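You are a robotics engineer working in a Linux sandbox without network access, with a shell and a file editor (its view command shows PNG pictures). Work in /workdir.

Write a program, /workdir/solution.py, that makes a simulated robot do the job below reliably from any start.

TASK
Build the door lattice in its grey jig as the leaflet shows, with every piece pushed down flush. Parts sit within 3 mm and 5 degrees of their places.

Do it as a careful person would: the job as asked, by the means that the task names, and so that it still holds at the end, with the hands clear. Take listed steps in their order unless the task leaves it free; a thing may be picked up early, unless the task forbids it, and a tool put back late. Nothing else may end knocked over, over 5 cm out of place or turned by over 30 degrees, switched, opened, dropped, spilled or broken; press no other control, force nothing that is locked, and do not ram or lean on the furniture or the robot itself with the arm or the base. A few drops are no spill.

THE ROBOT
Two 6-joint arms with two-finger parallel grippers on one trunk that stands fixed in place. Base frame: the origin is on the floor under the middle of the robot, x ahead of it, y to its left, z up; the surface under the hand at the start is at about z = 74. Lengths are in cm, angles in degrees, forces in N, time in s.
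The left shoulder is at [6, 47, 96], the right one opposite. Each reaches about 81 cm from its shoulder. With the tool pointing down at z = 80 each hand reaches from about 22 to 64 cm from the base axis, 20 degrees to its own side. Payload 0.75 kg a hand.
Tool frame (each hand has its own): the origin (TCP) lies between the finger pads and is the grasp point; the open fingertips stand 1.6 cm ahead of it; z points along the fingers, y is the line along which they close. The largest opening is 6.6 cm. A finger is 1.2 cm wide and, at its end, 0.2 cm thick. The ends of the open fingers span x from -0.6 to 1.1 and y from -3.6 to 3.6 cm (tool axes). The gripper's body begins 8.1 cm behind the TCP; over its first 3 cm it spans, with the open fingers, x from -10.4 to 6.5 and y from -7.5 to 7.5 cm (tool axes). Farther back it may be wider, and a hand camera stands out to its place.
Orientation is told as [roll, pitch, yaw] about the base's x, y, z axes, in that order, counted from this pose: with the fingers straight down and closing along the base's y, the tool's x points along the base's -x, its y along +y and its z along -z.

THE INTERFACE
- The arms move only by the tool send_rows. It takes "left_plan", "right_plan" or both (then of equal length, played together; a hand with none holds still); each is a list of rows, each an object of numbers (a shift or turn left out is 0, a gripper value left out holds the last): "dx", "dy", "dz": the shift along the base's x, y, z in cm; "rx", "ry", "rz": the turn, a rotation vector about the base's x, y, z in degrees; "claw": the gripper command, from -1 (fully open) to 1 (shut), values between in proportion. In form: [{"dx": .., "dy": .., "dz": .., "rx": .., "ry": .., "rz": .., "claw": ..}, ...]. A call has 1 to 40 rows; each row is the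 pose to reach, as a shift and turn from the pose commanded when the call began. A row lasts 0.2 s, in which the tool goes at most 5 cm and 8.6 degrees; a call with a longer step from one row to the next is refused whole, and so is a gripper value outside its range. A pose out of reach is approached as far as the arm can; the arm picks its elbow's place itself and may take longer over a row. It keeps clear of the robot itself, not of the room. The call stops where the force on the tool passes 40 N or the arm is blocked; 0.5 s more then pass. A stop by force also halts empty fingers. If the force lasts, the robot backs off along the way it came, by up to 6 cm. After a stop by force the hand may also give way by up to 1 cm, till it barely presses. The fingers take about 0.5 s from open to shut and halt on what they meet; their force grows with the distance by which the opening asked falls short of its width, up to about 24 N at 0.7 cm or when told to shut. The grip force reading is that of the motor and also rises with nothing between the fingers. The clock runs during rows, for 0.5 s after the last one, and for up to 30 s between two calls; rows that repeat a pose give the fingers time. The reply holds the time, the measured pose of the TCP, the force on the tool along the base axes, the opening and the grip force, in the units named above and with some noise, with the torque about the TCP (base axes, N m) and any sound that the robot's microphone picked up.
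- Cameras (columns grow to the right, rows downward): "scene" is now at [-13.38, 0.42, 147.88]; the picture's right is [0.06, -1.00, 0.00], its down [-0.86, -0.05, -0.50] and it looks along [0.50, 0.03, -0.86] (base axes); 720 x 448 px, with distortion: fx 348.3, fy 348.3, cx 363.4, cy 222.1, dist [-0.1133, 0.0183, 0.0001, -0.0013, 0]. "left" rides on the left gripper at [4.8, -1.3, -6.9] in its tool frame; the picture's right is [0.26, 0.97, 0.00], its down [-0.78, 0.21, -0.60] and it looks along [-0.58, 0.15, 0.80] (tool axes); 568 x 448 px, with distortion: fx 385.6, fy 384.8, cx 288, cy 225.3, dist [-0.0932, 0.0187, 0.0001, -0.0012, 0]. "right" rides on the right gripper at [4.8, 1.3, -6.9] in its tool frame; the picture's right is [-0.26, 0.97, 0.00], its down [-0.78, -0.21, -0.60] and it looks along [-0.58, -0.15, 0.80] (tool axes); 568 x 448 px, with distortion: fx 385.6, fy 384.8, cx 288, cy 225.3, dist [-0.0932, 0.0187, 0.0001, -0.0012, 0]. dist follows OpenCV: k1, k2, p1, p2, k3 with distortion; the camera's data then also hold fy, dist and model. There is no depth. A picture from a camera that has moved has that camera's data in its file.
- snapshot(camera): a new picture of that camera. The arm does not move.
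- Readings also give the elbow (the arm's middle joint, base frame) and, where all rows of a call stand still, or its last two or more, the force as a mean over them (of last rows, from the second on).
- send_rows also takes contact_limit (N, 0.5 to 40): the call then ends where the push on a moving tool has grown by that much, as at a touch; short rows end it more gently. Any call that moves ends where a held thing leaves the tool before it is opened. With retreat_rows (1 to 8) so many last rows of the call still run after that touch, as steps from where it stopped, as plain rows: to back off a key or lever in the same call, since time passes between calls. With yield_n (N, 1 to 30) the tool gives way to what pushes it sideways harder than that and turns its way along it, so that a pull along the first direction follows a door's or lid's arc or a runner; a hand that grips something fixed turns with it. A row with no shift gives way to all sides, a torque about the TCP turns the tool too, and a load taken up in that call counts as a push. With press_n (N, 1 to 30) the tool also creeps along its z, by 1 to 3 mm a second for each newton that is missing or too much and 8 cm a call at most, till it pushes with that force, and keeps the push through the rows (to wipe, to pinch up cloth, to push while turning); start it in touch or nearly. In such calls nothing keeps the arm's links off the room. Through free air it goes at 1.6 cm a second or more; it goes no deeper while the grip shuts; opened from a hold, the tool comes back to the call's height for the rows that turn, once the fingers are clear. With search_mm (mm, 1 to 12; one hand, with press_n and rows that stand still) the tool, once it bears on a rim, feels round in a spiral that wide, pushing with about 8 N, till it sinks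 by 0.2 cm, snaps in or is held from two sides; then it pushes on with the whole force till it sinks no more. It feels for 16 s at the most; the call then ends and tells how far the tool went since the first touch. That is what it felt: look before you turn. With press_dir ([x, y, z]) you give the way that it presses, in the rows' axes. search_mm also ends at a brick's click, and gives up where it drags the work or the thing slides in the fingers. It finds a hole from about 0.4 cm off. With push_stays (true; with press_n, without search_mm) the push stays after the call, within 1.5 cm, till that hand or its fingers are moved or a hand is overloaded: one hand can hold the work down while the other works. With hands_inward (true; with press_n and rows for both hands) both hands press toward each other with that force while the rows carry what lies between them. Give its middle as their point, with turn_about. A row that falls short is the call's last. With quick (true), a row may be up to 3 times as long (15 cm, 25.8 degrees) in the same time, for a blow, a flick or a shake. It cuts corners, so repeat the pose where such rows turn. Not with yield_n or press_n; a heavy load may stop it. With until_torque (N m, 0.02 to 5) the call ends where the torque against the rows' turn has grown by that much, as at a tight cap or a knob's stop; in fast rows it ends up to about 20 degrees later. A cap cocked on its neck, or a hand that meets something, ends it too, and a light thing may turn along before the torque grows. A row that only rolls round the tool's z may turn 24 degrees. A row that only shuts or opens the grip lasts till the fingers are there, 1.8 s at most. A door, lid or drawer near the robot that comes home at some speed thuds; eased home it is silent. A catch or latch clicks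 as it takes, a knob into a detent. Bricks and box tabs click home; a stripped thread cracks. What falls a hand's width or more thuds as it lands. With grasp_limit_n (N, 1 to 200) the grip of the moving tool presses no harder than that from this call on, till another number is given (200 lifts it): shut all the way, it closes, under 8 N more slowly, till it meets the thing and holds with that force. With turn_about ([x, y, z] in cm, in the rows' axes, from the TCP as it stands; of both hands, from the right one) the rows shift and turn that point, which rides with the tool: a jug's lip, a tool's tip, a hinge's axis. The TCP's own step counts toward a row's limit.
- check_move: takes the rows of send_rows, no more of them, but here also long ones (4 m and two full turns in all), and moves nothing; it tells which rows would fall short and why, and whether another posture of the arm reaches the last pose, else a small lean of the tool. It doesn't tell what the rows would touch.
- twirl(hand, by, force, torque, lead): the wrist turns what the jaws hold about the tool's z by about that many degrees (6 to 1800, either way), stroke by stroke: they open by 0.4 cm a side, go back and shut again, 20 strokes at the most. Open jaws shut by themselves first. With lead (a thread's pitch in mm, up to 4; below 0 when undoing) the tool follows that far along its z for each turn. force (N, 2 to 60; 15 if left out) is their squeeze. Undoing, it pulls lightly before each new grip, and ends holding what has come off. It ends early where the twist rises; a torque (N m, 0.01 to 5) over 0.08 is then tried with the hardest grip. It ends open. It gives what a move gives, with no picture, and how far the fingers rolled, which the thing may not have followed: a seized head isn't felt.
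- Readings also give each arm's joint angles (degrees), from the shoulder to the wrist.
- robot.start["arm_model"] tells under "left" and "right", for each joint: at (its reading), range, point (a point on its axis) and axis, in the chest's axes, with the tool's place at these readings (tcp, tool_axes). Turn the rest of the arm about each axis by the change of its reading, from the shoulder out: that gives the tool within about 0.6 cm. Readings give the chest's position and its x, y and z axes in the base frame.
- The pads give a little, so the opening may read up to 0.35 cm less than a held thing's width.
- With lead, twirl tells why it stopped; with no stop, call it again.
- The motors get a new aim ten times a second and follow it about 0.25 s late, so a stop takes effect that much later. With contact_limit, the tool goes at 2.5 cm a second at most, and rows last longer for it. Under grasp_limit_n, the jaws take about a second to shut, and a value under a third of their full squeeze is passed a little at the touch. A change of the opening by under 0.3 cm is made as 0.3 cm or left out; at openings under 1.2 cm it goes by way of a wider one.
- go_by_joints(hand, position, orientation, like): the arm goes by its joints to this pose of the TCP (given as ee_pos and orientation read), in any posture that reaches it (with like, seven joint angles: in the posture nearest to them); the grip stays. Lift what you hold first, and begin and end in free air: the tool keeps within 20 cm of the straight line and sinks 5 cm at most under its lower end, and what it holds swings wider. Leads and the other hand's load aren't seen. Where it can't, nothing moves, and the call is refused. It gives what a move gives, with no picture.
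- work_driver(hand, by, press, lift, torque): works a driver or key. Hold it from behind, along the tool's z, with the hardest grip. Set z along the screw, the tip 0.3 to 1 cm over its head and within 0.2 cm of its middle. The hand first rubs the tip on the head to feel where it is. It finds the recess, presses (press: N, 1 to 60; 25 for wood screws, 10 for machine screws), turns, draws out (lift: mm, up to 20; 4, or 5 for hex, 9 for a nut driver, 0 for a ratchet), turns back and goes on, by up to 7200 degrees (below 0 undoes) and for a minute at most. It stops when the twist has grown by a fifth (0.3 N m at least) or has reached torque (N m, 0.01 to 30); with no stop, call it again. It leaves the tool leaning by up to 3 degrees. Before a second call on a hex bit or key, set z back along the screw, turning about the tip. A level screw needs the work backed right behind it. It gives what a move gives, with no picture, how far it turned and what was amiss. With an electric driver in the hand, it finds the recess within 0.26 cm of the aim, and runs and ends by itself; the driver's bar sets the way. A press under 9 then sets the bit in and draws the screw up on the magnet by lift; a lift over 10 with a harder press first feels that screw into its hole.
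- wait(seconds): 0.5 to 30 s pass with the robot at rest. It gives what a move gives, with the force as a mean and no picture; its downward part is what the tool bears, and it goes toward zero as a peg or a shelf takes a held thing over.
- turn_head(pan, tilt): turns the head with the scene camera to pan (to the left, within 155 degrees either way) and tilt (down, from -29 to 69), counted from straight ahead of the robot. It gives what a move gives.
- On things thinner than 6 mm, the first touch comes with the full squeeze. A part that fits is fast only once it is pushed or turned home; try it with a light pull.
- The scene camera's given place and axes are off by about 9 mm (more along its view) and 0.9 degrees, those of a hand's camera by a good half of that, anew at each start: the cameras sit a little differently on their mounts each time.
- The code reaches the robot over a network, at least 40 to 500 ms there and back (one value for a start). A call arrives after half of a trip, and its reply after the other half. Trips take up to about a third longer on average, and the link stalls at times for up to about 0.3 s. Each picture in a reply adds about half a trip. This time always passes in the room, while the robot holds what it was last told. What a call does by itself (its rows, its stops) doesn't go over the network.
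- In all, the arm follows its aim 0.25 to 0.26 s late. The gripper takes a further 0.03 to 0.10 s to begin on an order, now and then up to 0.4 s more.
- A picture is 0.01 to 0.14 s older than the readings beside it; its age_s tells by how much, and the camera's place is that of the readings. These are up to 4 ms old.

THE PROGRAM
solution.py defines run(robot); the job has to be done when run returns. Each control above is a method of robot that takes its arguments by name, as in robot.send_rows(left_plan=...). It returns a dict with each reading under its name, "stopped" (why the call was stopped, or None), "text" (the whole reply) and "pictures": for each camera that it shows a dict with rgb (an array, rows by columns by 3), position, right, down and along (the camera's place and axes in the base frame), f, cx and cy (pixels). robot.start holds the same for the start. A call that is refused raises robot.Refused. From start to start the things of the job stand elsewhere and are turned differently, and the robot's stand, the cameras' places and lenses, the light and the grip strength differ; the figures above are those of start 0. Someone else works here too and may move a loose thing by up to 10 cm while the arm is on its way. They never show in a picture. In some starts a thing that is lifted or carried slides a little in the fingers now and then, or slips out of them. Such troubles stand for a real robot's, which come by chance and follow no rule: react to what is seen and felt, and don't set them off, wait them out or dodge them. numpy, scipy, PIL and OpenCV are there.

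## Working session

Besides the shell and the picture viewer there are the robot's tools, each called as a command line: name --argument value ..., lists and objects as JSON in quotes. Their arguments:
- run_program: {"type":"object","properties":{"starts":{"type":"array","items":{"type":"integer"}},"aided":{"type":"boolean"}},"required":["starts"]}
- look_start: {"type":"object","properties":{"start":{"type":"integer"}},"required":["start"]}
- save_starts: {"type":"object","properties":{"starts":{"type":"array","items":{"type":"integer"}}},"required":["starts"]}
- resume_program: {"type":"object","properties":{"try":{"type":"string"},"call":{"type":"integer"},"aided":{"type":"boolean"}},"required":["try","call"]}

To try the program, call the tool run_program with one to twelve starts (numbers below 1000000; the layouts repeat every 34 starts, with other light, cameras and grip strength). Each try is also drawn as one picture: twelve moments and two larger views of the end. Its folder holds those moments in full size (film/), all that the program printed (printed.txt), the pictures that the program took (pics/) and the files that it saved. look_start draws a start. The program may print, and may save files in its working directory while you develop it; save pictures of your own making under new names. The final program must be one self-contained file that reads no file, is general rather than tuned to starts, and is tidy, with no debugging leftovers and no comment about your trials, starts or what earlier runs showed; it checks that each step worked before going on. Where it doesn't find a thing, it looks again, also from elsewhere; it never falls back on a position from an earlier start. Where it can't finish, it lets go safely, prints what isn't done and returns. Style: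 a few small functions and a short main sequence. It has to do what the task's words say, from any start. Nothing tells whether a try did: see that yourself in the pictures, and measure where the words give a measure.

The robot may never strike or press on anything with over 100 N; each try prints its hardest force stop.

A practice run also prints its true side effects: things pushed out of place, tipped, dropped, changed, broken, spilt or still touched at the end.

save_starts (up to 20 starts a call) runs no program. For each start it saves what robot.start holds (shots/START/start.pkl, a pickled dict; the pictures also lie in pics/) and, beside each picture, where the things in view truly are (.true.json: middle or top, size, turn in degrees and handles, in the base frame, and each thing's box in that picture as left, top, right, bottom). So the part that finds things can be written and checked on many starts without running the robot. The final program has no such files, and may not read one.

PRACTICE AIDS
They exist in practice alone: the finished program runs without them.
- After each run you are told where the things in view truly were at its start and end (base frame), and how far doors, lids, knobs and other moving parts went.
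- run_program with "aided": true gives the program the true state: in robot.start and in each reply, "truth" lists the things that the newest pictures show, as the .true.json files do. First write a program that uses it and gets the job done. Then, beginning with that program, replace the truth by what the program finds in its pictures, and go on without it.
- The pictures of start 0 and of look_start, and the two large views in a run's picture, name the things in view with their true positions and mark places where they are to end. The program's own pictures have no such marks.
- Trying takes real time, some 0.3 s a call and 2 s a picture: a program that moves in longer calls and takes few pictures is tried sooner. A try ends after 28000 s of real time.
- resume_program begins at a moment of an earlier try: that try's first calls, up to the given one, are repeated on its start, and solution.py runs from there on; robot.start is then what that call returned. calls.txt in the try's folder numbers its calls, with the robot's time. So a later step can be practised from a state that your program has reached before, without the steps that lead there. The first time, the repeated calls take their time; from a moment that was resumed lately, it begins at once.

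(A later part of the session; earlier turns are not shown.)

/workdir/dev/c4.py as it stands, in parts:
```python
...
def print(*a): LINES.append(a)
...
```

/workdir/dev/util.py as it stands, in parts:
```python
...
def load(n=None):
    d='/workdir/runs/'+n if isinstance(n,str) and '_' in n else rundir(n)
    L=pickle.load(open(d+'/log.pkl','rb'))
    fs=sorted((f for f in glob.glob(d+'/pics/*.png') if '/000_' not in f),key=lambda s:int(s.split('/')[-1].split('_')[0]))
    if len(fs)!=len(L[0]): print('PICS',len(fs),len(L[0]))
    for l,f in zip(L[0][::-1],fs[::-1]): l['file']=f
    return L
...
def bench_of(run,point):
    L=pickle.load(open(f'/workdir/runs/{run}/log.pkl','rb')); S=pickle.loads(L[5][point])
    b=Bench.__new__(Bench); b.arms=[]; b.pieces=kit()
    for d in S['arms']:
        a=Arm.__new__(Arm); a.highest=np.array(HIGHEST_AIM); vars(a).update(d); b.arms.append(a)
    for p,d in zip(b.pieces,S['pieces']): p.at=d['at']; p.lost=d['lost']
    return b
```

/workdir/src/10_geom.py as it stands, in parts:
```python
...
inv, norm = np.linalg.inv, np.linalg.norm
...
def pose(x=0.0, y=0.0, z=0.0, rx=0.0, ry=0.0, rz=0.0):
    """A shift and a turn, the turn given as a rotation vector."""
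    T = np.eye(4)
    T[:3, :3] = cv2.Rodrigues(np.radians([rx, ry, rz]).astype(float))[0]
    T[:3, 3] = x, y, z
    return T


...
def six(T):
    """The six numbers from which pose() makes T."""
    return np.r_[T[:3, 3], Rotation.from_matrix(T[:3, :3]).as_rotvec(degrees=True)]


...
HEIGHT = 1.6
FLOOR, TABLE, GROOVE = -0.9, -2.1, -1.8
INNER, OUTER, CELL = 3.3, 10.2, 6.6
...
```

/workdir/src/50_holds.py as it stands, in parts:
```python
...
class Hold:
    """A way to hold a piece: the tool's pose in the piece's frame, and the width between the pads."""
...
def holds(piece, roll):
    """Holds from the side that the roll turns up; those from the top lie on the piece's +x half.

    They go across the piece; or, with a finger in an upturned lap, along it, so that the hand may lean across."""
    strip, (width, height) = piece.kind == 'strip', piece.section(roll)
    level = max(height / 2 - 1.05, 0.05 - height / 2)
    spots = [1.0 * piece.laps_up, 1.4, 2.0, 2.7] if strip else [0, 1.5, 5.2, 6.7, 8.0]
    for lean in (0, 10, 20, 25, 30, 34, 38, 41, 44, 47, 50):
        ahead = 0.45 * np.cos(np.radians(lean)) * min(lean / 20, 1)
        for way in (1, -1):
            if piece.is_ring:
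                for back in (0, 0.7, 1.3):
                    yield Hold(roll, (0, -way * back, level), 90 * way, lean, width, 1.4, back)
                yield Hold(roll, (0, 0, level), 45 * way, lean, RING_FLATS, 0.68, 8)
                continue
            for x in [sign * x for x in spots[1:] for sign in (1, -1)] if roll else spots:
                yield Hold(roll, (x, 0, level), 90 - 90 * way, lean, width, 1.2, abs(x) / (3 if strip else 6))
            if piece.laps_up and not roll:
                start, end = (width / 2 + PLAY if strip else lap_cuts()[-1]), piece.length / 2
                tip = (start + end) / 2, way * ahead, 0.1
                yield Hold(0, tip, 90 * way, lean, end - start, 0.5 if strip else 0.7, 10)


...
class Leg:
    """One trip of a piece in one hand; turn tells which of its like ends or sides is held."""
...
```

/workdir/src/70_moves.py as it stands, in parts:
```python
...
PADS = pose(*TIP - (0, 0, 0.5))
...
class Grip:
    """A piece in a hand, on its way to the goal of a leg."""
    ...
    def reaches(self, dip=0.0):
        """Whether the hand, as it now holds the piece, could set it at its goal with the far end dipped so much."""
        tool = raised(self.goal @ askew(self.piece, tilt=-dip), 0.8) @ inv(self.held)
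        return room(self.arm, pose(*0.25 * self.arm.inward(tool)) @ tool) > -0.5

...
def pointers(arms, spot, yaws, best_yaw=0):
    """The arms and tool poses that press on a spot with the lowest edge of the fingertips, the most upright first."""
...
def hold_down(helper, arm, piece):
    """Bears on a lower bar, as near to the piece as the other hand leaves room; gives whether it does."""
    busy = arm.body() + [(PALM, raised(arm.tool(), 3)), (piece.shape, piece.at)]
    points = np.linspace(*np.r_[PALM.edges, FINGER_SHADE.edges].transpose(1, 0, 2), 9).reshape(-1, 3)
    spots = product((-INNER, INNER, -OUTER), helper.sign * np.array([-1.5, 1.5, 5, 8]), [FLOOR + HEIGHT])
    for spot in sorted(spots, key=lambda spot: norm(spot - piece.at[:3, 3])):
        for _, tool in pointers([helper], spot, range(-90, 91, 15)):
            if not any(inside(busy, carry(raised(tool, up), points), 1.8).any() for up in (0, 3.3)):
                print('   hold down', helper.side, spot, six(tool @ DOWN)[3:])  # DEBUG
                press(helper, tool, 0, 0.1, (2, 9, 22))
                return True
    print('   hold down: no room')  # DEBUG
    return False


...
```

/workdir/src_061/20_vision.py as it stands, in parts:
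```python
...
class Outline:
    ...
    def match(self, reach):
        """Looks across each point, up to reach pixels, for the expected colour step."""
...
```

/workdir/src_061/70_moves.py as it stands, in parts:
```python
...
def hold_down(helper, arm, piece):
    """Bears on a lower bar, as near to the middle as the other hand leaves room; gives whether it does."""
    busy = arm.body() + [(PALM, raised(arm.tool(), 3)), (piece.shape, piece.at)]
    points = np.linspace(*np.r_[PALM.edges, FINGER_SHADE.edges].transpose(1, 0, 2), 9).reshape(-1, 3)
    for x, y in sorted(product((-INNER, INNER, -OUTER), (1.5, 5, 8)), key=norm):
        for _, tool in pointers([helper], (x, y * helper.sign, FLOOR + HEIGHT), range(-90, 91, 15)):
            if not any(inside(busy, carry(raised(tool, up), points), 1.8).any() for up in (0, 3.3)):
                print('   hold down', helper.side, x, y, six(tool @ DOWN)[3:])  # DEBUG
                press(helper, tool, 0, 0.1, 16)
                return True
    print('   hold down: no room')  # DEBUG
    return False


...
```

```bash
cd /workdir && python3 - <<'EOF'
def sub(f, a, b):
    s=open(f).read(); assert s.count(a)==1,(f,a,s.count(a)); open(f,'w').write(s.replace(a,b))
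M='src/70_moves.py'
sub(M,'as near to the piece as the other','as near to the middle as the other')
sub(M,'''    spots = product((-INNER, INNER, -OUTER), helper.sign * np.array([-1.5, 1.5, 5, 8]), [FLOOR + HEIGHT])
    for spot in sorted(spots, key=lambda spot: norm(spot - piece.at[:3, 3])):
        for _, tool in pointers([helper], spot, range(-90, 91, 15)):
''','''    for x, y in sorted(product((-INNER, INNER, -OUTER), (1.5, 5, 8)), key=norm):
        for _, tool in pointers([helper], (x, y * helper.sign, FLOOR + HEIGHT), range(-90, 91, 15)):
''')
sub(M,'helper.side, spot, six','helper.side, x, y, six')
EOF
diff src_061/70_moves.py src/70_moves.py; python3 dev/mk.py dev/e12.py && timeout 550 python3 dev/mock.py 2>&1 | tail -5
```

```text
68c68
<             arm.move(raised(arm.tool(), max(2.2 - piece.at[2, 3], 1)), pace=0.3)
---
>             arm.move(raised(arm.tool(), max(CARRY_LEVEL - piece.at[2, 3], 1.5)), pace=0.3)
84c84
<         """Carries the piece above its goal; gives whether the hand could set it there as it now holds it."""
---
>         """Carries the piece above its goal; gives whether the hand can set it there."""
90,93c90,95
<         if not self.sight() and self.piece.is_bar:
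<             return False
<         tool = raised(self.goal, 0.8) @ inv(self.held)
<         return room(arm, pose(*0.25 * arm.inward(tool)) @ tool) > -0.5
---
>         return (self.sight() or not self.piece.is_bar) and self.reaches()
> 
>     def reaches(self, dip=0.0):
>         """Whether the hand, as it now holds the piece, could set it at its goal with the far end dipped so much."""
>         tool = raised(self.goal @ askew(self.piece, tilt=-dip), 0.8) @ inv(self.held)
>         return room(self.arm, pose(*0.25 * self.arm.inward(tool)) @ tool) > -0.5
166,167c168
<             self.go(up=max(before - 0.15, -0.1), down=press)
<             if size:
---
>             if self.go(up=max(before - 0.15, -0.1), down=press) > level and size:
240,242c241,245
<     """Lowered level into its cell, the piece is rubbed till it sinks into the mouth of its joints."""
<     grip.hover(up=np.clip(grip.height() + 0.6, 1.3, 2.0))
<     grip.go(up=1.05, pace=0.1)
---
>     """The piece is rubbed till it sinks into the mouth of its joints; held by one end, it dips the other in first."""
>     dip = next((dip for dip in (0.3, 0.2, 0.1) if grip.hold.by_end and grip.reaches(dip + 0.2)), 0)
>     back = 0.1 * grip.hold.by_end
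>     grip.hover(along=back, up=np.clip(grip.height() + 0.6, 1.3, 2.0 + dip), tilt=-dip)
>     grip.go(along=[back, 0], up=[min(grip.height(), 1.6), 1.05], pace=0.1)
251c254
<         if not (grip.is_astride() or grip.bring()):
---
>         if not (grip.is_astride() and grip.reaches() or grip.bring()):
260c263
<         if piece.has_entered():
---
>         if piece.has_entered() and not piece.may_topple():
264c267
<     return piece.is_bar and grip.is_astride()
---
>     return grip.is_astride() and (piece.is_bar or piece.has_entered())
392c395
< def press(arm, tool, opening, height, most):
---
> def press(arm, tool, opening, height, forces):
396c399
<     for force in (2, 9, 16, most, most):
---
>     for force in forces:
414c417
<                 press(helper, tool, 0, 0.1, 16)
---
>                 press(helper, tool, 0, 0.1, (2, 9, 22))
442c445,446
<             press(arm, tool, 4.2 * both_tips, max(carry(piece.aligned(), top)[2] - flush[2], 0.1), most)
---
>             height = max(carry(piece.aligned(), top)[2] - flush[2], 0.1)
>             press(arm, tool, 4.2 * both_tips, height, (2, 9, 16, most, most))
    build(b); b.clear()
    ~~~~~^^^
  File "solution.py", line 1728, in build
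  File "solution.py", line 1722, in install
Trouble: ring 1 does not go in
```

```bash
cd /workdir && cat > tmp/bars.py <<'EOF'
exec(open('/workdir/dev/util.py').read())
import re
for d in sorted(glob.glob('/workdir/runs/05[3-9]_*')+glob.glob('/workdir/runs/06*')):
    run=d.split('/')[-1]
    try: L=pickle.load(open(d+'/log.pkl','rb'))
    except Exception: continue
    T=open(d+'/dbg.txt').read().split('\n'); cur=None; went=False
    for i,l in enumerate(T):
        m=re.match(r'POINT ((?:bar [5-8]|strip \d|ring \d) held\+*) ',l)
        if m: cur=m[1]; went=False; piv=np.eye(4); continue
        if l.startswith(('POINT','bar','strip','ring')): cur=None
        if not cur: continue
        if l.startswith('      go'): went=True
        if l.startswith('    sight') and float(l.split()[3])>0.33:
            b=[np.array(x.split(),float) for x in re.findall(r'\[([^\]]*)\]',l)]
            piv=PADS@pose(*b[0])@inv(PADS)@piv
            if went and T[i+2].startswith(('      settle','   hold')):
                S=pickle.loads(L[5][cur]); g=S['grip']; bn=bench_of(run,cur)
                if abs(g['goal'][0,3])>10: continue
                h=Hold.__new__(Hold); vars(h).update(g['hold']); p=bn.pieces[g['piece']]; arm=bn.arms[g['arm']]
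                gr=Grip(bn,p,Leg(0,arm,h,np.eye(4),g['goal'])); gr.held=piv@g['held']
                print(run,cur,arm.side,h.key,'piv',six(piv)[4].round(1),b[1][:3],'REACH' if gr.reaches() else 'no ------',T[i+2][:14])
EOF
python3 tmp/bars.py
```

```text
055_start105 strip 7 held right (0, 0.0, 0.0, 0, 25) piv -3.7 [-6.76  6.88  1.4 ] REACH       settle [
055_start106 strip 8 held+ right (0, 0.0, 0.0, 180, 0) piv 1.8 [-6.68 -6.43  1.44] REACH       settle [
055_start107 bar 6 held left (0, 8.0, 0.0, 180, 20) piv 0.6 [-0.13  3.36  0.83] REACH       settle [
055_start107 strip 8 held right (0, 0.0, 0.0, 0, 0) piv -1.0 [-6.49 -6.64  1.35] REACH       settle [
055_start110 strip 1 held right (0, 2.7, 0.0, 180, 47) piv -1.9 [6.77 6.61 1.3 ] REACH       settle [
055_start110 strip 7 held right (0, 0.0, 0.0, 0, 25) piv -0.3 [-6.54  6.51  1.48] REACH       settle [
055_start111 bar 7 held+ right (0, 5.2, 0.0, 180, 10) piv -1.0 [-0.09 -3.46  0.83] REACH       settle [
055_start111 strip 8 held right (0, 0.0, 0.0, 0, 0) piv 1.1 [-6.49 -6.58  1.36] REACH       settle [
055_start114 bar 8 held+ right (0, 0, 0, 180, 10) piv -0.3 [ -0.05 -10.3    0.86] REACH       settle [
055_start114 bar 8 held+ right (0, 0, 0, 180, 10) piv -0.1 [ -0.01 -10.34   0.95] REACH       settle [
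055_start114 strip 2 held right (0, 2.2, -0.4, -90, 25) piv -2.1 [ 6.66 -6.45  1.02] REACH       settle [
055_start73 strip 2 held right (0, 2.2, -0.4, -90, 25) piv 2.1 [ 6.79 -6.6   1.23] REACH       settle [
055_start73 strip 2 held right (0, 2.2, -0.4, -90, 25) piv 2.2 [ 6.78 -6.54  1.1 ] REACH       settle [
055_start73 strip 2 held right (0, 2.2, -0.4, -90, 25) piv 1.7 [ 6.79 -6.61  1.16] REACH    hold down l
055_start73 strip 2 held right (0, 2.2, -0.4, -90, 25) piv -5.9 [-19.84   0.04   2.63] REACH       settle [
055_start73 strip 2 held+ right (0, 2.2, -0.4, -90, 30) piv -0.2 [ 6.71 -6.43  1.1 ] REACH       settle [
055_start73 strip 2 held+ right (0, 2.2, -0.4, -90, 30) piv -1.6 [ 6.8  -6.42  1.11] REACH       settle [
055_start73 strip 2 held+ right (0, 2.2, -0.4, -90, 30) piv -2.8 [ 6.78 -6.43  1.11] REACH    hold down l
055_start73 strip 2 held+ right (0, 2.2, -0.4, -90, 30) piv -5.9 [-20.24   0.06   2.6 ] REACH       settle [
055_start73 strip 2 held++ right (0, 2.2, -0.4, -90, 25) piv 0.9 [ 6.75 -6.43  0.96] REACH       settle [
055_start73 strip 2 held++ right (0, 2.2, -0.4, -90, 25) piv -1.4 [ 6.79 -6.42  0.99] REACH       settle [
055_start73 strip 2 held++ right (0, 2.2, -0.4, -90, 25) piv -4.7 [ 6.77 -6.41  1.02] REACH    hold down l
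055_start73 strip 2 held++ right (0, 2.2, -0.4, -90, 25) piv -7.8 [-20.42  -0.08   2.94] no ------       settle [
055_start73 strip 2 held+++ right (0, 2.2, -0.4, -90, 25) piv 2.1 [ 6.73 -6.41  1.09] REACH       settle [
055_start73 strip 2 held+++ right (0, 2.2, -0.4, -90, 25) piv -0.2 [ 6.79 -6.43  0.88] REACH       settle [
059_start116 bar 5 held left (0, 5.2, 0.0, 180, 10) piv -0.2 [ 0.05 10.    1.24] REACH       settle [
059_start116 bar 5 held left (0, 5.2, 0.0, 180, 10) piv -0.7 [-0.03 10.12  1.17] REACH       settle [
059_start116 strip 2 held right (0, 2.2, -0.4, -90, 25) piv -4.7 [ 6.86 -6.95  1.29] no ------       settle [
059_start116 strip 2 held right (0, 2.2, -0.4, -90, 25) piv -6.7 [-20.39   0.16   2.51] no ------       settle [
059_start116 strip 7 held right (0, 0.0, 0.0, 0, 20) piv -2.5 [-6.57  6.65  1.44] REACH       settle [
059_start116 strip 7 held right (0, 0.0, 0.0, 0, 20) piv -0.4 [-6.64  6.12  1.79] REACH       settle [
059_start116 ring 4 held right (0, 0, 0, 90, 10) piv -2.4 [-6.61  0.24  1.5 ] REACH       settle [
059_start117 strip 8 held right (0, 0.0, 0.0, 0, 0) piv 0.7 [-6.45 -6.75  1.09] REACH       settle [
059_start117 strip 8 held right (0, 0.0, 0.0, 0, 0) piv 2.4 [-6.82 -6.32  1.35] REACH       settle [
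059_start119 bar 6 held left (0, 8.0, 0.0, 180, 20) piv 0.3 [-0.1   3.47  0.78] REACH       settle [
059_start136 strip 1 held right (0, 2.7, 0.0, 180, 47) piv -3.7 [6.8  6.73 1.26] REACH       settle [
059_start136 strip 7 held right (0, 0.0, 0.0, 0, 25) piv -0.4 [-6.87  6.85  1.37] REACH       settle [
059_start136 strip 7 held right (0, 0.0, 0.0, 0, 25) piv -1.1 [-7.07  6.52  1.25] REACH       settle [
059_start139 bar 6 held left (0, 8.0, 0.0, 180, 20) piv 3.0 [-0.2   3.32  1.08] REACH       settle [
059_start140 strip 7 held right (0, 0.0, 0.0, 0, 25) piv -1.6 [-6.44  6.55  1.34] REACH       settle [
059_start141 strip 5 held+ left (0, 2.7, 0.0, 180, 30) piv -2.4 [6.71 6.47 1.33] REACH       settle [
059_start141 strip 5 held+ left (0, 2.7, 0.0, 180, 30) piv -3.7 [6.54 6.59 1.39] REACH       settle [
059_start143 bar 6 held left (0, 6.7, 0.0, 180, 20) piv 0.3 [0.09 3.39 0.38] REACH       settle [
059_start143 ring 4 held right (0, 0.0, 1.3, -90, 34) piv -0.1 [-6.6  -0.05  1.49] REACH       settle [
059_start143 ring 4 held right (0, 0.0, 1.3, -90, 34) piv -0.6 [-6.6   0.19  1.49] REACH       settle [
059_start143 ring 4 held right (0, 0.0, 1.3, -90, 34) piv -1.5 [-20.21  -0.12   2.67] REACH       settle [
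059_start144 bar 6 held left (0, 8.0, 0.0, 180, 20) piv -0.3 [-0.21  3.28  1.12] REACH       settle [
059_start144 strip 7 held right (0, 0.0, 0.0, 0, 25) piv -3.1 [-7.06  6.59  1.39] REACH       settle [
059_start144 strip 7 held right (0, 0.0, 0.0, 0, 25) piv -10.1 [-6.54  6.97  1.2 ] no ------       settle [
059_start144 strip 7 held right (0, 0.0, 0.0, 0, 25) piv -9.7 [-20.04  -0.16   3.  ] no ------       settle [
061_start116 strip 5 held+ left (0, 2.7, 0.0, 180, 30) piv -3.9 [6.73 6.38 1.35] REACH       settle [
061_start116 strip 5 held+ left (0, 2.7, 0.0, 180, 30) piv -5.8 [-20.     0.19   2.77] no ------       settle [
061_start136 strip 3 held+ left (0, 1.0, 0.0, 180, 10) piv 0.9 [-6.49  6.62  1.41] REACH       settle [
061_start136 strip 6 held right (0, 1.4, 0.0, 180, 25) piv -1.8 [ 6.69 -6.44  1.1 ] REACH       settle [
061_start136 strip 8 held right (0, 0.0, 0.0, 0, 0) piv -2.5 [-6.48 -6.47  1.13] REACH       settle [
061_start146 bar 5 held left (0, 5.2, 0.0, 180, 10) piv -0.4 [-0.05 10.04  1.35] REACH       settle [
061_start146 strip 5 held+ left (0, 2.7, 0.0, 180, 30) piv -7.2 [6.53 6.66 1.37] no ------       settle [
061_start146 strip 5 held+ left (0, 2.7, 0.0, 180, 30) piv -12.3 [-20.18  -0.     3.14] no ------       settle [
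061_start146 strip 5 held++ left (0, 2.7, 0.0, 180, 30) piv -8.8 [6.4  6.61 2.16] no ------    hold down r
061_start150 bar 8 held+ right (0, 0, 0, 0, 10) piv 0.1 [ -0.02 -10.32   0.91] REACH       settle [
061_start150 strip 3 held+ left (0, 1.0, 0.0, 180, 10) piv -3.6 [-6.48  6.48  1.28] REACH       settle [
061_start151 strip 1 held right (0, 2.7, 0.0, 180, 47) piv -4.9 [6.8  6.64 1.16] REACH       settle [
061_start151 strip 1 held right (0, 2.7, 0.0, 180, 47) piv -4.3 [6.42 6.37 1.51] REACH       settle [
061_start152 strip 6 held right (0, 2.0, 0.0, 180, 20) piv -3.5 [ 6.81 -6.43  1.26] REACH       settle [
```

```bash
cd /workdir && for r in 059_start136 059_start140 059_start144 061_start145 061_start148 061_start152; do echo == $r; awk '/^POINT strip 7 held/{c++} c==1{print} c==1&&/measure|^strip/{exit}' runs/$r/dbg.txt | grep -v 'look\|#' | sed 's/along=.*ahead=\[ *\([0-9.]*\).*\] -> /RUB \1 -> /' | cut -c1-150 | head -32; done
```

```text
== 059_start136
POINT strip 7 held 1208
    sight strip 7 0.58 [-0.06 -0.    0.04  0.75 -0.25 -0.01] [-6.83  6.64  2.52 -1.04 -0.28 44.5 ]
      settle [ 0.11 -0.07 -0.16]
      settle [-0.05  0.02 -0.13]
      go up=1.05 -> [ 0.11  0.01  1.48 -0.16 -0.75  0.07] 1.48
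      go up=1.33 down=2 -> [ 0.02 -0.01  1.47 -0.15 -0.26  0.12] 1.47
      go up=1.32 down=2 -> [ 0.03 -0.01  1.46 -0.06 -0.26  0.07] 1.46
      go RUB 1. -> [-0.05 -0.02  1.46 -0.24 -0.14 -0.12] 1.46
      go up=1.31 down=2 -> [-0.04 -0.03  1.41 -0.15 -0.15  0.02] 1.41
      go RUB 1.5 -> [ 0.01 -0.01  1.36 -0.15 -0.14 -0.07] 1.36
      go up=1.21 down=2 -> [ 0.08  0.02  1.34 -0.22  0.16 -0.06] 1.34
      go RUB 2. -> [ 0.03 -0.    1.27 -0.15 -0.14 -0.07] 1.27
      go up=1.17 ahead=0 left=0 down=0 -> [ 0.05  0.02  1.26 -0.06 -0.15 -0.02] 1.26
    sight strip 7 0.41 [-0.08  0.36 -0.19  0.2  -0.19  0.03] [-6.87  6.85  1.37 -0.09 -0.5  44.79]
      settle [-0.29  0.21 -0.3 ]
      settle [-0.27  0.17 -0.15]
      settle [-0.3   0.15 -0.35]
      settle [-0.24  0.14  0.13]
      go up=1.05 -> [ 0.02  0.32  1.45  0.3  -0.    0.71] 1.45
      go up=1.3 down=2 -> [-0.02  0.33  1.46  0.3   0.1   0.72] 1.46
      go up=1.31 down=2 -> [-0.    0.33  1.45  0.21  0.1   0.68] 1.44
      go RUB 1. -> [-0.02  0.31  1.57  0.03  0.02  0.48] 1.57
      go up=1.42 down=2 -> [-0.01  0.3   1.47  0.21  0.1   0.68] 1.46
      go RUB 1.5 -> [-0.02  0.3   1.67  0.12  0.11  0.55] 1.67
      go up=1.52 down=2 -> [-0.01  0.31  1.43  0.13  0.31  0.66] 1.43
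      go RUB 2. -> [-0.02  0.31  1.66  0.04  0.22  0.52] 1.66
      go up=1.51 down=2 -> [0.03 0.32 1.43 0.22 0.41 0.63] 1.42
      go RUB 2.2 -> [-0.03  0.31  1.53  0.03  0.12  0.5 ] 1.53
      go up=1.43 ahead=0 left=0 down=0 -> [-0.01  0.32  1.38  0.12  0.21  0.64] 1.38
    sight strip 7 0.44 [ 0.32 -0.01 -0.14 -0.   -0.66 -0.05] [-7.07  6.52  1.25  0.4  -0.42 45.52]
      settle [-0.46 -0.1  -0.45]
      settle [-0.44 -0.01 -0.57]
== 059_start140
POINT strip 7 held 1071
    sight strip 7 0.59 [-0.1  -0.01  0.08  0.48 -0.35  0.2 ] [-6.92  6.45  2.54 -0.69 -0.07 44.46]
      settle [ 0.1  -0.04 -0.08]
      go up=1.05 -> [ 0.15 -0.01  1.52 -0.03 -0.34 -0.27] 1.52
      go up=1.37 down=2 -> [ 0.03 -0.01  1.51  0.06 -0.05  0.17] 1.51
      go up=1.36 down=2 -> [ 0.06 -0.03  1.49 -0.12 -0.24  0.18] 1.49
      go RUB 1. -> [ 0.03 -0.02  1.49 -0.11 -0.03 -0.21] 1.49
      go up=1.34 down=2 -> [ 0.05 -0.02  1.47 -0.12 -0.13 -0.21] 1.47
      go RUB 1.5 -> [ 0.1  -0.1   1.46 -0.21 -0.33 -0.26] 1.46
      go up=1.31 down=2 -> [ 0.09 -0.09  1.47 -0.12 -0.24 -0.11] 1.47
      go RUB 2. -> [ 0.03 -0.09  1.47 -0.2   0.17 -0.24] 1.47
      go up=1.32 down=2 -> [ 0.08 -0.09  1.47 -0.2  -0.03 -0.25] 1.47
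      go RUB 2.2 -> [ 0.01 -0.12  1.48 -0.11  0.07 -0.4 ] 1.48
      go up=1.38 ahead=0 left=0 down=0 -> [ 0.06 -0.1   1.47 -0.11 -0.03 -0.41] 1.47
    sight strip 7 0.56 [-0.02 -0.06  0.03  0.46 -1.25  0.26] [-6.44  6.55  1.34  0.09 -1.35 44.03]
      settle [ 0.09 -0.09 -0.04]
      go up=1.05 -> [ 0.07 -0.13  1.41 -0.04 -0.37 -0.29] 1.41
      go up=1.26 down=2 -> [ 0.04 -0.16  1.69 -0.12  0.04 -0.32] 1.69
      go up=1.54 down=2 -> [ 0.04 -0.14  1.49 -0.13 -0.17 -0.33] 1.49
      go RUB 1. -> [ 0.06 -0.16  1.4   0.15 -0.17 -0.31] 1.4
      go up=1.25 down=2 -> [ 0.08 -0.15  1.41 -0.31 -0.27 -0.11] 1.41
      go RUB 1. -> [ 0.06 -0.15  1.41 -0.03  0.13 -0.28] 1.41
      go up=1.26 down=2 -> [ 0.07 -0.14  1.41 -0.04 -0.17 -0.29] 1.41
      go RUB 1.5 -> [ 0.09 -0.15  1.39 -0.22 -0.26 -0.37] 1.39
      go up=1.24 down=2 -> [ 0.11 -0.15  1.37 -0.22 -0.26 -0.27] 1.37
      go RUB 2. -> [ 0.07 -0.16  1.37 -0.22 -0.26 -0.37] 1.37
      go up=1.27 ahead=0 left=0 down=0 -> [ 0.03 -0.14  1.38 -0.21  0.04 -0.36] 1.38
    sight strip 7 0.51 [-0.02 -0.   -0.07  0.03 -0.99  0.1 ] [-6.49  6.53  1.35  0.14 -0.98 44.41]
    measure strip 7 0.95 [ -0.07   0.16   1.41   3.31  -2.9  179.85] [-6.44  6.53  1.31 -0.92 -2.73 44.89]
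== 059_start144
POINT strip 7 held 1014
    sight strip 7 0.56 [-0.11 -0.01 -0.02  0.08 -0.1  -0.02] [-6.89  6.45  2.65 -0.35  0.15 44.86]
      settle [0.06 0.12 0.08]
      settle [ 0.09 -0.07 -0.29]
      settle [-0.04 -0.13 -0.32]
      settle [0.03 0.04 0.19]
      go up=1.05 -> [ 0.12  0.01  1.44  0.01 -0.55 -0.17] 1.45
      go up=1.3 down=2 -> [ 0.08  0.01  1.44  0.01 -0.45 -0.17] 1.44
      go up=1.29 down=2 -> [ 0.02  0.01  1.44  0.01 -0.24 -0.16] 1.44
      go RUB 1. -> [-0.    0.    1.4   0.01 -0.04 -0.15] 1.4
      go up=1.25 down=2 -> [ 0.05  0.02  1.37  0.01 -0.24 -0.16] 1.37
      go RUB 1.5 -> [-0.    0.01  1.36 -0.08 -0.14 -0.2 ] 1.36
      go up=1.21 down=2 -> [ 0.05  0.02  1.35  0.1  -0.15 -0.11] 1.35
      go RUB 2. -> [ 0.04  0.03  1.33 -0.08 -0.15 -0.1 ] 1.33
      go up=1.18 down=2 -> [ 0.06  0.02  1.35 -0.08 -0.25 -0.1 ] 1.35
      go RUB 2.2 -> [ 0.03  0.    1.4  -0.08  0.06 -0.18] 1.4
      go up=1.3 ahead=0 left=0 down=0 -> [ 0.01  0.04  1.4   0.01  0.06 -0.14] 1.4
    sight strip 7 0.44 [ 0.23  0.3  -0.28  0.28 -2.98 -0.04] [-7.06  6.59  1.39  0.85 -2.94 44.61]
      settle [-0.42 -0.06 -0.49]
      settle [-0.34 -0.04 -0.59]
      settle [-0.22  0.06 -0.16]
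      settle [-0.17  0.13  0.21]
      go up=1.05 -> [0.21 0.26 1.27 0.07 0.23 0.43] 1.27
      go up=1.17 ahead=0 left=0 down=0 -> [0.22 0.25 1.28 0.16 0.23 0.47] 1.27
    sight strip 7 0.46 [-0.13 -0.01 -0.03 -0.04 -6.99 -0.16] [-6.54  6.97  1.2   2.66 -6.35 45.32]
      settle [-0.68 -0.47  1.19]
      settle [-0.92 -1.19 -0.15]
      settle [-0.99 -1.27 -0.22]
      settle [-1.01 -1.23 -0.23]
      go up=1.05 -> [-1.52 -0.18  1.71 -0.12 -0.86 -0.09] 1.72
      go up=1.57 down=2 -> [-1.67 -0.15  1.83 -0.03 -0.46 -0.14] 1.83
      go up=1.68 down=2 -> [-1.8  -0.15  1.74  0.06 -0.36 -0.14] 1.74
== 061_start145
POINT strip 7 held 1157
    sight strip 7 0.59 [-0.1   0.    0.11  0.52 -0.45  0.31] [-6.7   6.68  2.56 -0.39 -0.36 44.14]
      settle [ 0.11  0.08 -0.05]
      go up=1.05 -> [ 0.04 -0.05  1.42 -0.15  0.33  0.01] 1.42
      go up=1.27 down=2 -> [ 0.04 -0.02  1.45 -0.15  0.34 -0.09] 1.45
      go up=1.3 down=2 -> [ 0.03 -0.03  1.46 -0.06  0.34 -0.05] 1.46
      go RUB 1. -> [ 0.04 -0.01  1.47 -0.15  0.14 -0.03] 1.47
      go up=1.32 down=2 -> [ 0.02 -0.    1.47 -0.06  0.24 -0.07] 1.47
      go RUB 1.5 -> [ 0.05 -0.    1.45 -0.15  0.34  0.01] 1.45
      go up=1.3 down=2 -> [ 0.03 -0.    1.43 -0.15  0.34  0.01] 1.43
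      go RUB 2. -> [ 0.05  0.01  1.4  -0.15  0.24 -0.01] 1.4
      go up=1.25 down=2 -> [ 0.04  0.01  1.38 -0.15  0.25 -0.11] 1.38
      go RUB 2.2 -> [ 0.05  0.04  1.3  -0.06  0.24  0.02] 1.3
      go up=1.2 ahead=0 left=0 down=0 -> [ 0.06  0.03  1.3  -0.06  0.24  0.03] 1.3
    sight strip 7 0.58 [-0.02  0.01  0.06  0.05 -0.59 -0.  ] [-6.6   6.62  1.17  0.19 -0.42 45.04]
    measure strip 7 0.99 [-0.05  0.    1.3   2.   -0.59 -0.21] [  -6.57    6.63    1.2     0.28   -2.65 -135.19]
== 061_start148
POINT strip 7 held 983
    sight strip 7 0.55 [ 0.03  0.01  0.15  0.67 -0.09  0.08] [-7.    6.48  2.34 -0.55  0.13 44.41]
      settle [-0.02 -0.03 -0.  ]
      go up=1.05 -> [ 0.03  0.02  1.42  0.08 -0.36 -0.16] 1.42
      go up=1.27 down=2 -> [ 0.01  0.    1.43  0.08 -0.16 -0.19] 1.43
      go up=1.28 down=2 -> [ 0.03  0.01  1.41  0.08 -0.16 -0.19] 1.41
      go RUB 1. -> [-0.05  0.01  1.41 -0.19 -0.07 -0.41] 1.41
      go up=1.26 down=2 -> [-0.02  0.02  1.37 -0.01  0.04 -0.24] 1.37
      go RUB 1.5 -> [-0.04  0.    1.35 -0.1  -0.16 -0.26] 1.35
      go up=1.2 down=2 -> [-0.    0.01  1.33 -0.1  -0.16 -0.26] 1.33
      go RUB 2. -> [-0.04 -0.02  1.43 -0.01 -0.05 -0.13] 1.43
      go up=1.28 down=2 -> [-0.03  0.02  1.3  -0.01 -0.05 -0.13] 1.3
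      go RUB 2.2 -> [-0.06  0.01  1.32 -0.1   0.15 -0.09] 1.32
      go up=1.22 ahead=0 left=0 down=0 -> [ 0.01  0.01  1.34 -0.1  -0.05 -0.08] 1.34
    sight strip 7 0.41 [-0.08 -0.01 -0.02  0.03 -0.64  0.05] [-6.6   6.59  1.23  0.37 -0.7  44.86]
    measure strip 7 0.97 [ 0.01  0.08  1.31  1.91  0.2  -0.71] [  -6.55    6.54    1.21    1.17   -2.16 -135.7 ]
== 061_start152
POINT strip 7 held 1063
    sight strip 7 0.49 [ 0.05 -0.03  0.09  0.32 -0.51 -0.12] [-7.24  6.64  2.33  0.17  0.22 44.95]
      settle [-0.06  0.09  0.02]
      go up=1.05 -> [ 0.17  0.09  1.54  0.24 -0.63  0.03] 1.54
      go up=1.39 down=2 -> [-0.02  0.11  1.52  0.33 -0.04 -0.08] 1.52
      go up=1.37 down=2 -> [ 0.08  0.07  1.51  0.33 -0.34 -0.15] 1.5
      go RUB 1. -> [-0.03  0.04  1.47  0.06 -0.03 -0.  ] 1.47
      go up=1.32 down=2 -> [ 0.03  0.05  1.45  0.06 -0.13  0.  ] 1.45
      go RUB 1.5 -> [ 0.01  0.02  1.45  0.15 -0.23 -0.03] 1.45
      go up=1.3 down=2 -> [-0.    0.02  1.43  0.25 -0.22  0.02] 1.43
      go RUB 2. -> [ 0.05  0.03  1.4   0.15 -0.13 -0.05] 1.4
      go up=1.25 down=2 -> [ 0.08  0.03  1.39  0.15 -0.22  0.06] 1.39
      go RUB 2.2 -> [-0.02 -0.02  1.34  0.06  0.06 -0.21] 1.34
      go up=1.24 ahead=0 left=0 down=0 -> [ 0.02  0.01  1.33  0.06 -0.03 -0.  ] 1.33
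    sight strip 7 0.5 [-0.08  0.03  0.    0.52 -0.56  0.32] [-6.58  6.65  1.27  0.01 -0.56 44.3 ]
    measure strip 7 0.97 [ 0.   -0.06  1.42  3.64  0.47 -0.02] [  -6.65    6.64    1.32    2.33   -4.06 -134.97]
```

```bash
cd /workdir && python3 - <<'EOF'
def sub(f, a, b):
    s=open(f).read(); assert s.count(a)==1,(f,a,s.count(a)); open(f,'w').write(s.replace(a,b))
sub('src/50_holds.py','[1.0 * piece.laps_up, 1.4, 2.0, 2.7]','[1.0, 1.4, 2.0, 2.7]')
EOF
python3 dev/mk.py dev/e12.py
```

```text
(no output)
```

run_program --starts '[146,147,153,154,155,170,171,172]'

```text
start 146: the program ran to its end; ended at 2676 s after 1531 calls; force stops 0; side effects: none; picture: runs/062_start146/film.png
truly, at the start (base frame, cm): 
truly, at the end (base frame, cm): frame bar middle [66.5, -3.0, 76.0], turned -90.0 degrees; lattice strip middle [59.6, -3.0, 76.0], turned -90.0 degrees; lattice strip middle [53.0, -3.0, 76.0], turned -90.0 degrees; frame bar middle [46.1, -3.0, 76.0], turned -90.0 degrees; frame bar middle [56.3, 7.2, 76.0], turned 0.0 degrees; lattice strip middle [56.3, 0.3, 76.0], turned 0.0 degrees; lattice strip middle [56.3, -6.3, 76.1], turned -180.0 degrees; frame bar middle [56.3, -13.2, 76.0], turned 180.0 degrees; diagonal brace middle [62.9, 3.6, 76.0], turned 45.0 degrees; diagonal brace middle [62.9, 3.6, 76.0], turned 135.0 degrees; diagonal brace middle [62.9, -9.6, 76.0], turned -45.0 degrees; diagonal brace middle [62.9, -9.6, 76.1], turned 45.0 degrees; diagonal brace middle [49.7, 3.6, 76.0], turned 135.0 degrees; diagonal brace middle [49.7, 3.6, 76.0], turned 45.0 degrees; diagonal brace middle [49.7, -9.6, 76.0], turned 45.0 degrees; diagonal brace middle [49.7, -9.6, 76.0], turned -45.0 degrees
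All pieces sit flush in the jig. calls 1531 stops 0 ['RISEN strip 6 (np.float64(0.037159674896308253), array([0.1 , 0.27]))']

start 147: the program ran to its end; ended at 5894 s after 2979 calls; force stops 0; side effects: none; picture: runs/062_start147/film.png
truly, at the start (base frame, cm): 
truly, at the end (base frame, cm): frame bar middle [66.5, -3.0, 76.0], turned -90.0 degrees; lattice strip middle [59.6, -3.0, 76.0], turned -90.0 degrees; lattice strip middle [53.0, -2.9, 76.0], turned -90.0 degrees; frame bar middle [46.1, -3.0, 76.0], turned -90.0 degrees; frame bar middle [56.3, 7.3, 76.0], turned 0.0 degrees; lattice strip middle [56.3, 0.3, 76.0], turned 0.0 degrees; lattice strip middle [56.3, -6.3, 76.0], turned -180.0 degrees; frame bar middle [56.3, -13.2, 76.0], turned -180.0 degrees; diagonal brace middle [62.9, 3.7, 76.0], turned 45.0 degrees; diagonal brace middle [62.9, 3.7, 76.1], turned 135.0 degrees; diagonal brace middle [62.9, -9.5, 76.0], turned -45.0 degrees; diagonal brace middle [62.9, -9.6, 76.0], turned 45.0 degrees; diagonal brace middle [49.7, 3.7, 76.0], turned 135.0 degrees; diagonal brace middle [49.7, 3.6, 76.0], turned 45.0 degrees; diagonal brace middle [36.3, -3.0, 74.8], turned -134.0 degrees; diagonal brace middle [49.7, -9.6, 76.0], turned -45.0 degrees
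Not flush in the jig: strip 4. calls 2979 stops 1 ['bar 8: the left arm was stopped', 'ring 2: ring 2 is not in the fingers', 'RISEN strip 1 (np.float64(0.014531221893346246), array([-0.  ,  0.22]))', 'RISEN strip 4 (np.float64(0.05335648805761997), array([0.03, 0.  ]))', 'RISEN strip 4 (np.float64(14.986982773341936), array([-1.18, -1.19]))', 'RISEN strip 4 (np.float64(14.984470253439989), array([-1.18, -1.19]))']

start 153: the program ran to its end; ended at 2758 s after 1464 calls; force stops 0; side effects: none; picture: runs/062_start153/film.png
truly, at the start (base frame, cm): 
truly, at the end (base frame, cm): frame bar middle [66.5, -3.0, 76.0], turned -90.0 degrees; lattice strip middle [59.6, -3.0, 76.0], turned -90.0 degrees; lattice strip middle [53.0, -3.0, 76.0], turned -90.0 degrees; frame bar middle [46.1, -3.0, 76.0], turned -90.0 degrees; frame bar middle [56.3, 7.2, 76.1], turned 0.0 degrees; lattice strip middle [56.3, 0.3, 76.1], turned 0.0 degrees; lattice strip middle [56.3, -6.3, 76.1], turned 180.0 degrees; frame bar middle [56.3, -13.2, 76.1], turned 180.0 degrees; diagonal brace middle [62.9, 3.6, 76.0], turned 45.0 degrees; diagonal brace middle [62.9, 3.6, 76.0], turned 135.0 degrees; diagonal brace middle [62.9, -9.6, 76.0], turned -45.0 degrees; diagonal brace middle [62.9, -9.6, 76.0], turned 45.0 degrees; diagonal brace middle [49.7, 3.6, 76.0], turned 135.0 degrees; diagonal brace middle [49.7, 3.6, 76.0], turned 45.0 degrees; diagonal brace middle [49.7, -9.6, 76.0], turned 45.0 degrees; diagonal brace middle [49.7, -9.6, 76.0], turned -45.0 degrees
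All pieces sit flush in the jig. calls 1464 stops 0 []

start 154: the program ran to its end; ended at 2472 s after 1393 calls; force stops 0; side effects: none; picture: runs/062_start154/film.png
truly, at the start (base frame, cm): 
truly, at the end (base frame, cm): frame bar middle [66.5, -3.0, 76.0], turned -90.0 degrees; lattice strip middle [59.6, -3.0, 76.0], turned -90.0 degrees; lattice strip middle [53.0, -3.0, 76.0], turned -90.0 degrees; frame bar middle [46.1, -3.0, 76.0], turned -90.0 degrees; frame bar middle [56.3, 7.2, 76.1], turned 0.0 degrees; lattice strip middle [56.3, 0.3, 76.0], turned 0.0 degrees; lattice strip middle [56.3, -6.3, 76.1], turned -180.0 degrees; frame bar middle [56.3, -13.2, 76.1], turned -180.0 degrees; diagonal brace middle [62.9, 3.6, 76.0], turned 45.0 degrees; diagonal brace middle [62.9, 3.6, 76.0], turned 134.0 degrees; diagonal brace middle [62.9, -9.6, 76.0], turned -45.0 degrees; diagonal brace middle [62.9, -9.6, 76.0], turned 45.0 degrees; diagonal brace middle [49.7, 3.6, 76.0], turned 135.0 degrees; diagonal brace middle [49.7, 3.6, 76.1], turned 45.0 degrees; diagonal brace middle [49.7, -9.6, 76.0], turned 45.0 degrees; diagonal brace middle [49.7, -9.6, 76.0], turned -45.0 degrees
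All pieces sit flush in the jig. calls 1393 stops 0 ['bar 1: bar 1 is not in the fingers', 'RISEN strip 1 (np.float64(0.013068464570770532), array([0.86, 0.79]))']

start 155: the program ran to its end; ended at 2648 s after 1343 calls; force stops 1, the hardest at 40 N; side effects: none; picture: runs/062_start155/film.png
truly, at the start (base frame, cm): 
truly, at the end (base frame, cm): frame bar middle [66.5, -3.0, 76.0], turned -90.0 degrees; lattice strip middle [59.6, -3.0, 76.0], turned -90.0 degrees; lattice strip middle [53.0, -3.0, 76.0], turned -90.0 degrees; frame bar middle [46.1, -3.0, 76.0], turned -90.0 degrees; frame bar middle [56.3, 7.2, 76.0], turned 0.0 degrees; lattice strip middle [56.3, 0.3, 76.0], turned 0.0 degrees; lattice strip middle [56.3, -6.3, 76.0], turned -180.0 degrees; frame bar middle [56.3, -13.2, 76.0], turned -180.0 degrees; diagonal brace middle [62.9, 3.6, 76.0], turned 45.0 degrees; diagonal brace middle [62.9, 3.6, 76.1], turned 135.0 degrees; diagonal brace middle [62.9, -9.6, 76.0], turned -45.0 degrees; diagonal brace middle [62.9, -9.6, 76.0], turned 45.0 degrees; diagonal brace middle [49.7, 3.6, 76.0], turned 135.0 degrees; diagonal brace middle [49.7, 3.6, 76.0], turned 46.0 degrees; diagonal brace middle [49.7, -9.6, 76.0], turned 44.0 degrees; diagonal brace middle [49.7, -9.6, 76.0], turned -45.0 degrees
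All pieces sit flush in the jig. calls 1343 stops 1 ['bar 7: the right arm was stopped']

start 170: the program ran to its end; ended at 2477 s after 1404 calls; force stops 0; side effects: none; picture: runs/062_start170/film.png
truly, at the start (base frame, cm): 
truly, at the end (base frame, cm): frame bar middle [66.5, -3.0, 76.0], turned -90.0 degrees; lattice strip middle [59.6, -3.0, 76.0], turned -90.0 degrees; lattice strip middle [53.0, -3.0, 76.0], turned -90.0 degrees; frame bar middle [46.1, -3.0, 76.0], turned -90.0 degrees; frame bar middle [56.3, 7.2, 76.1], turned 0.0 degrees; lattice strip middle [56.3, 0.3, 76.1], turned 0.0 degrees; lattice strip middle [56.3, -6.3, 76.1], turned -180.0 degrees; frame bar middle [56.3, -13.2, 76.1], turned 180.0 degrees; diagonal brace middle [62.9, 3.6, 76.0], turned 45.0 degrees; diagonal brace middle [62.9, 3.6, 76.0], turned 135.0 degrees; diagonal brace middle [62.8, -9.6, 76.0], turned -46.0 degrees; diagonal brace middle [62.8, -9.6, 76.0], turned 45.0 degrees; diagonal brace middle [49.7, 3.6, 76.0], turned 134.0 degrees; diagonal brace middle [49.7, 3.6, 76.0], turned 46.0 degrees; diagonal brace middle [49.7, -9.6, 76.0], turned 45.0 degrees; diagonal brace middle [49.7, -9.6, 76.0], turned -45.0 degrees
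All pieces sit flush in the jig. calls 1404 stops 0 ['RISEN bar 7 (np.float64(0.02144940315035231), array([0.02, 0.34]))', 'RISEN strip 5 (np.float64(0.05873988826267232), array([ 0.23, -0.01]))', 'RISEN strip 5 (np.float64(0.06541219258872176), array([ 0.25, -0.  ]))']

start 171: the program ran to its end; ended at 2619 s after 1292 calls; force stops 0; side effects: none; picture: runs/062_start171/film.png
truly, at the start (base frame, cm): 
truly, at the end (base frame, cm): frame bar middle [66.5, -3.0, 76.0], turned -90.0 degrees; lattice strip middle [59.6, -3.0, 76.0], turned -90.0 degrees; lattice strip middle [53.0, -3.0, 76.0], turned -90.0 degrees; frame bar middle [46.1, -3.0, 76.0], turned -90.0 degrees; frame bar middle [56.3, 7.2, 76.1], turned 0.0 degrees; lattice strip middle [56.3, 0.3, 76.0], turned 0.0 degrees; lattice strip middle [56.3, -6.3, 76.0], turned -180.0 degrees; frame bar middle [56.3, -13.2, 76.0], turned 180.0 degrees; diagonal brace middle [62.9, 3.6, 76.0], turned 45.0 degrees; diagonal brace middle [62.9, 3.6, 76.0], turned 135.0 degrees; diagonal brace middle [62.9, -9.6, 76.0], turned -45.0 degrees; diagonal brace middle [62.9, -9.6, 76.0], turned 45.0 degrees; diagonal brace middle [49.8, 3.6, 76.0], turned 135.0 degrees; diagonal brace middle [49.7, 3.6, 76.0], turned 45.0 degrees; diagonal brace middle [49.7, -9.6, 76.0], turned 45.0 degrees; diagonal brace middle [49.7, -9.6, 76.0], turned -45.0 degrees
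All pieces sit flush in the jig. calls 1292 stops 0 []

start 172: the program ran to its end; ended at 3864 s after 2173 calls; force stops 0; side effects: none; picture: runs/062_start172/film.png
truly, at the start (base frame, cm): 
truly, at the end (base frame, cm): 
Not flush in the jig: bar 3, bar 4, bar 5, bar 6, bar 7, bar 8, strip 1, strip 2, strip 3, strip 4, strip 5, strip 6, strip 7, strip 8, ring 1, ring 2, ring 3, ring 4. calls 2173 stops 0 ['bar 1: bar 1 is not in the fingers', 'RISEN bar 3 (np.float64(0.04352033346507582), array([ 0.5, -0. ]))', 'RISEN bar 1 (np.float64(0.053446871604778325), array([ 0.05, -0.01]))', 'RISEN bar 2 (np.float64(0.017266199051780385), array([ 0.02, -0.02]))', 'bar 3: no hand reaches bar 3', 'bar 3: no hand reaches bar 3', 'bar 3: bar 3 is nowhere to be seen', 'bar 3: bar 3 is nowhere to be seen', 'bar 5: bar 3 does not go in', 'bar 5: bar 5 is nowhere to be seen', 'bar 5: bar 5 is nowhere to be seen', 'bar 5: bar 5 is nowhere to be seen', 'RISEN bar 3 (inf, array([-1.5 , -1.56]))', 'bar 3: no hand reaches bar 3', 'bar 3: no hand reaches bar 3', 'bar 3: no hand reaches bar 3', 'bar 3: no hand reaches bar 3', 'bar 3: no hand reaches bar 3', 'bar 3: no hand reaches bar 3', 'bar 3: no hand reaches bar 3', 'bar 3: no hand reaches bar 3', 'bar 3: no hand reaches bar 3', 'bar 3: no hand reaches bar 3', 'bar 5: bar 3 does not go in', 'bar 5: bar 5 is nowhere to be seen', 'bar 5: bar 5 is nowhere to be seen', 'bar 5: bar 5 is nowhere to be seen', 'Stopped: bar 5 does not go in.']
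```

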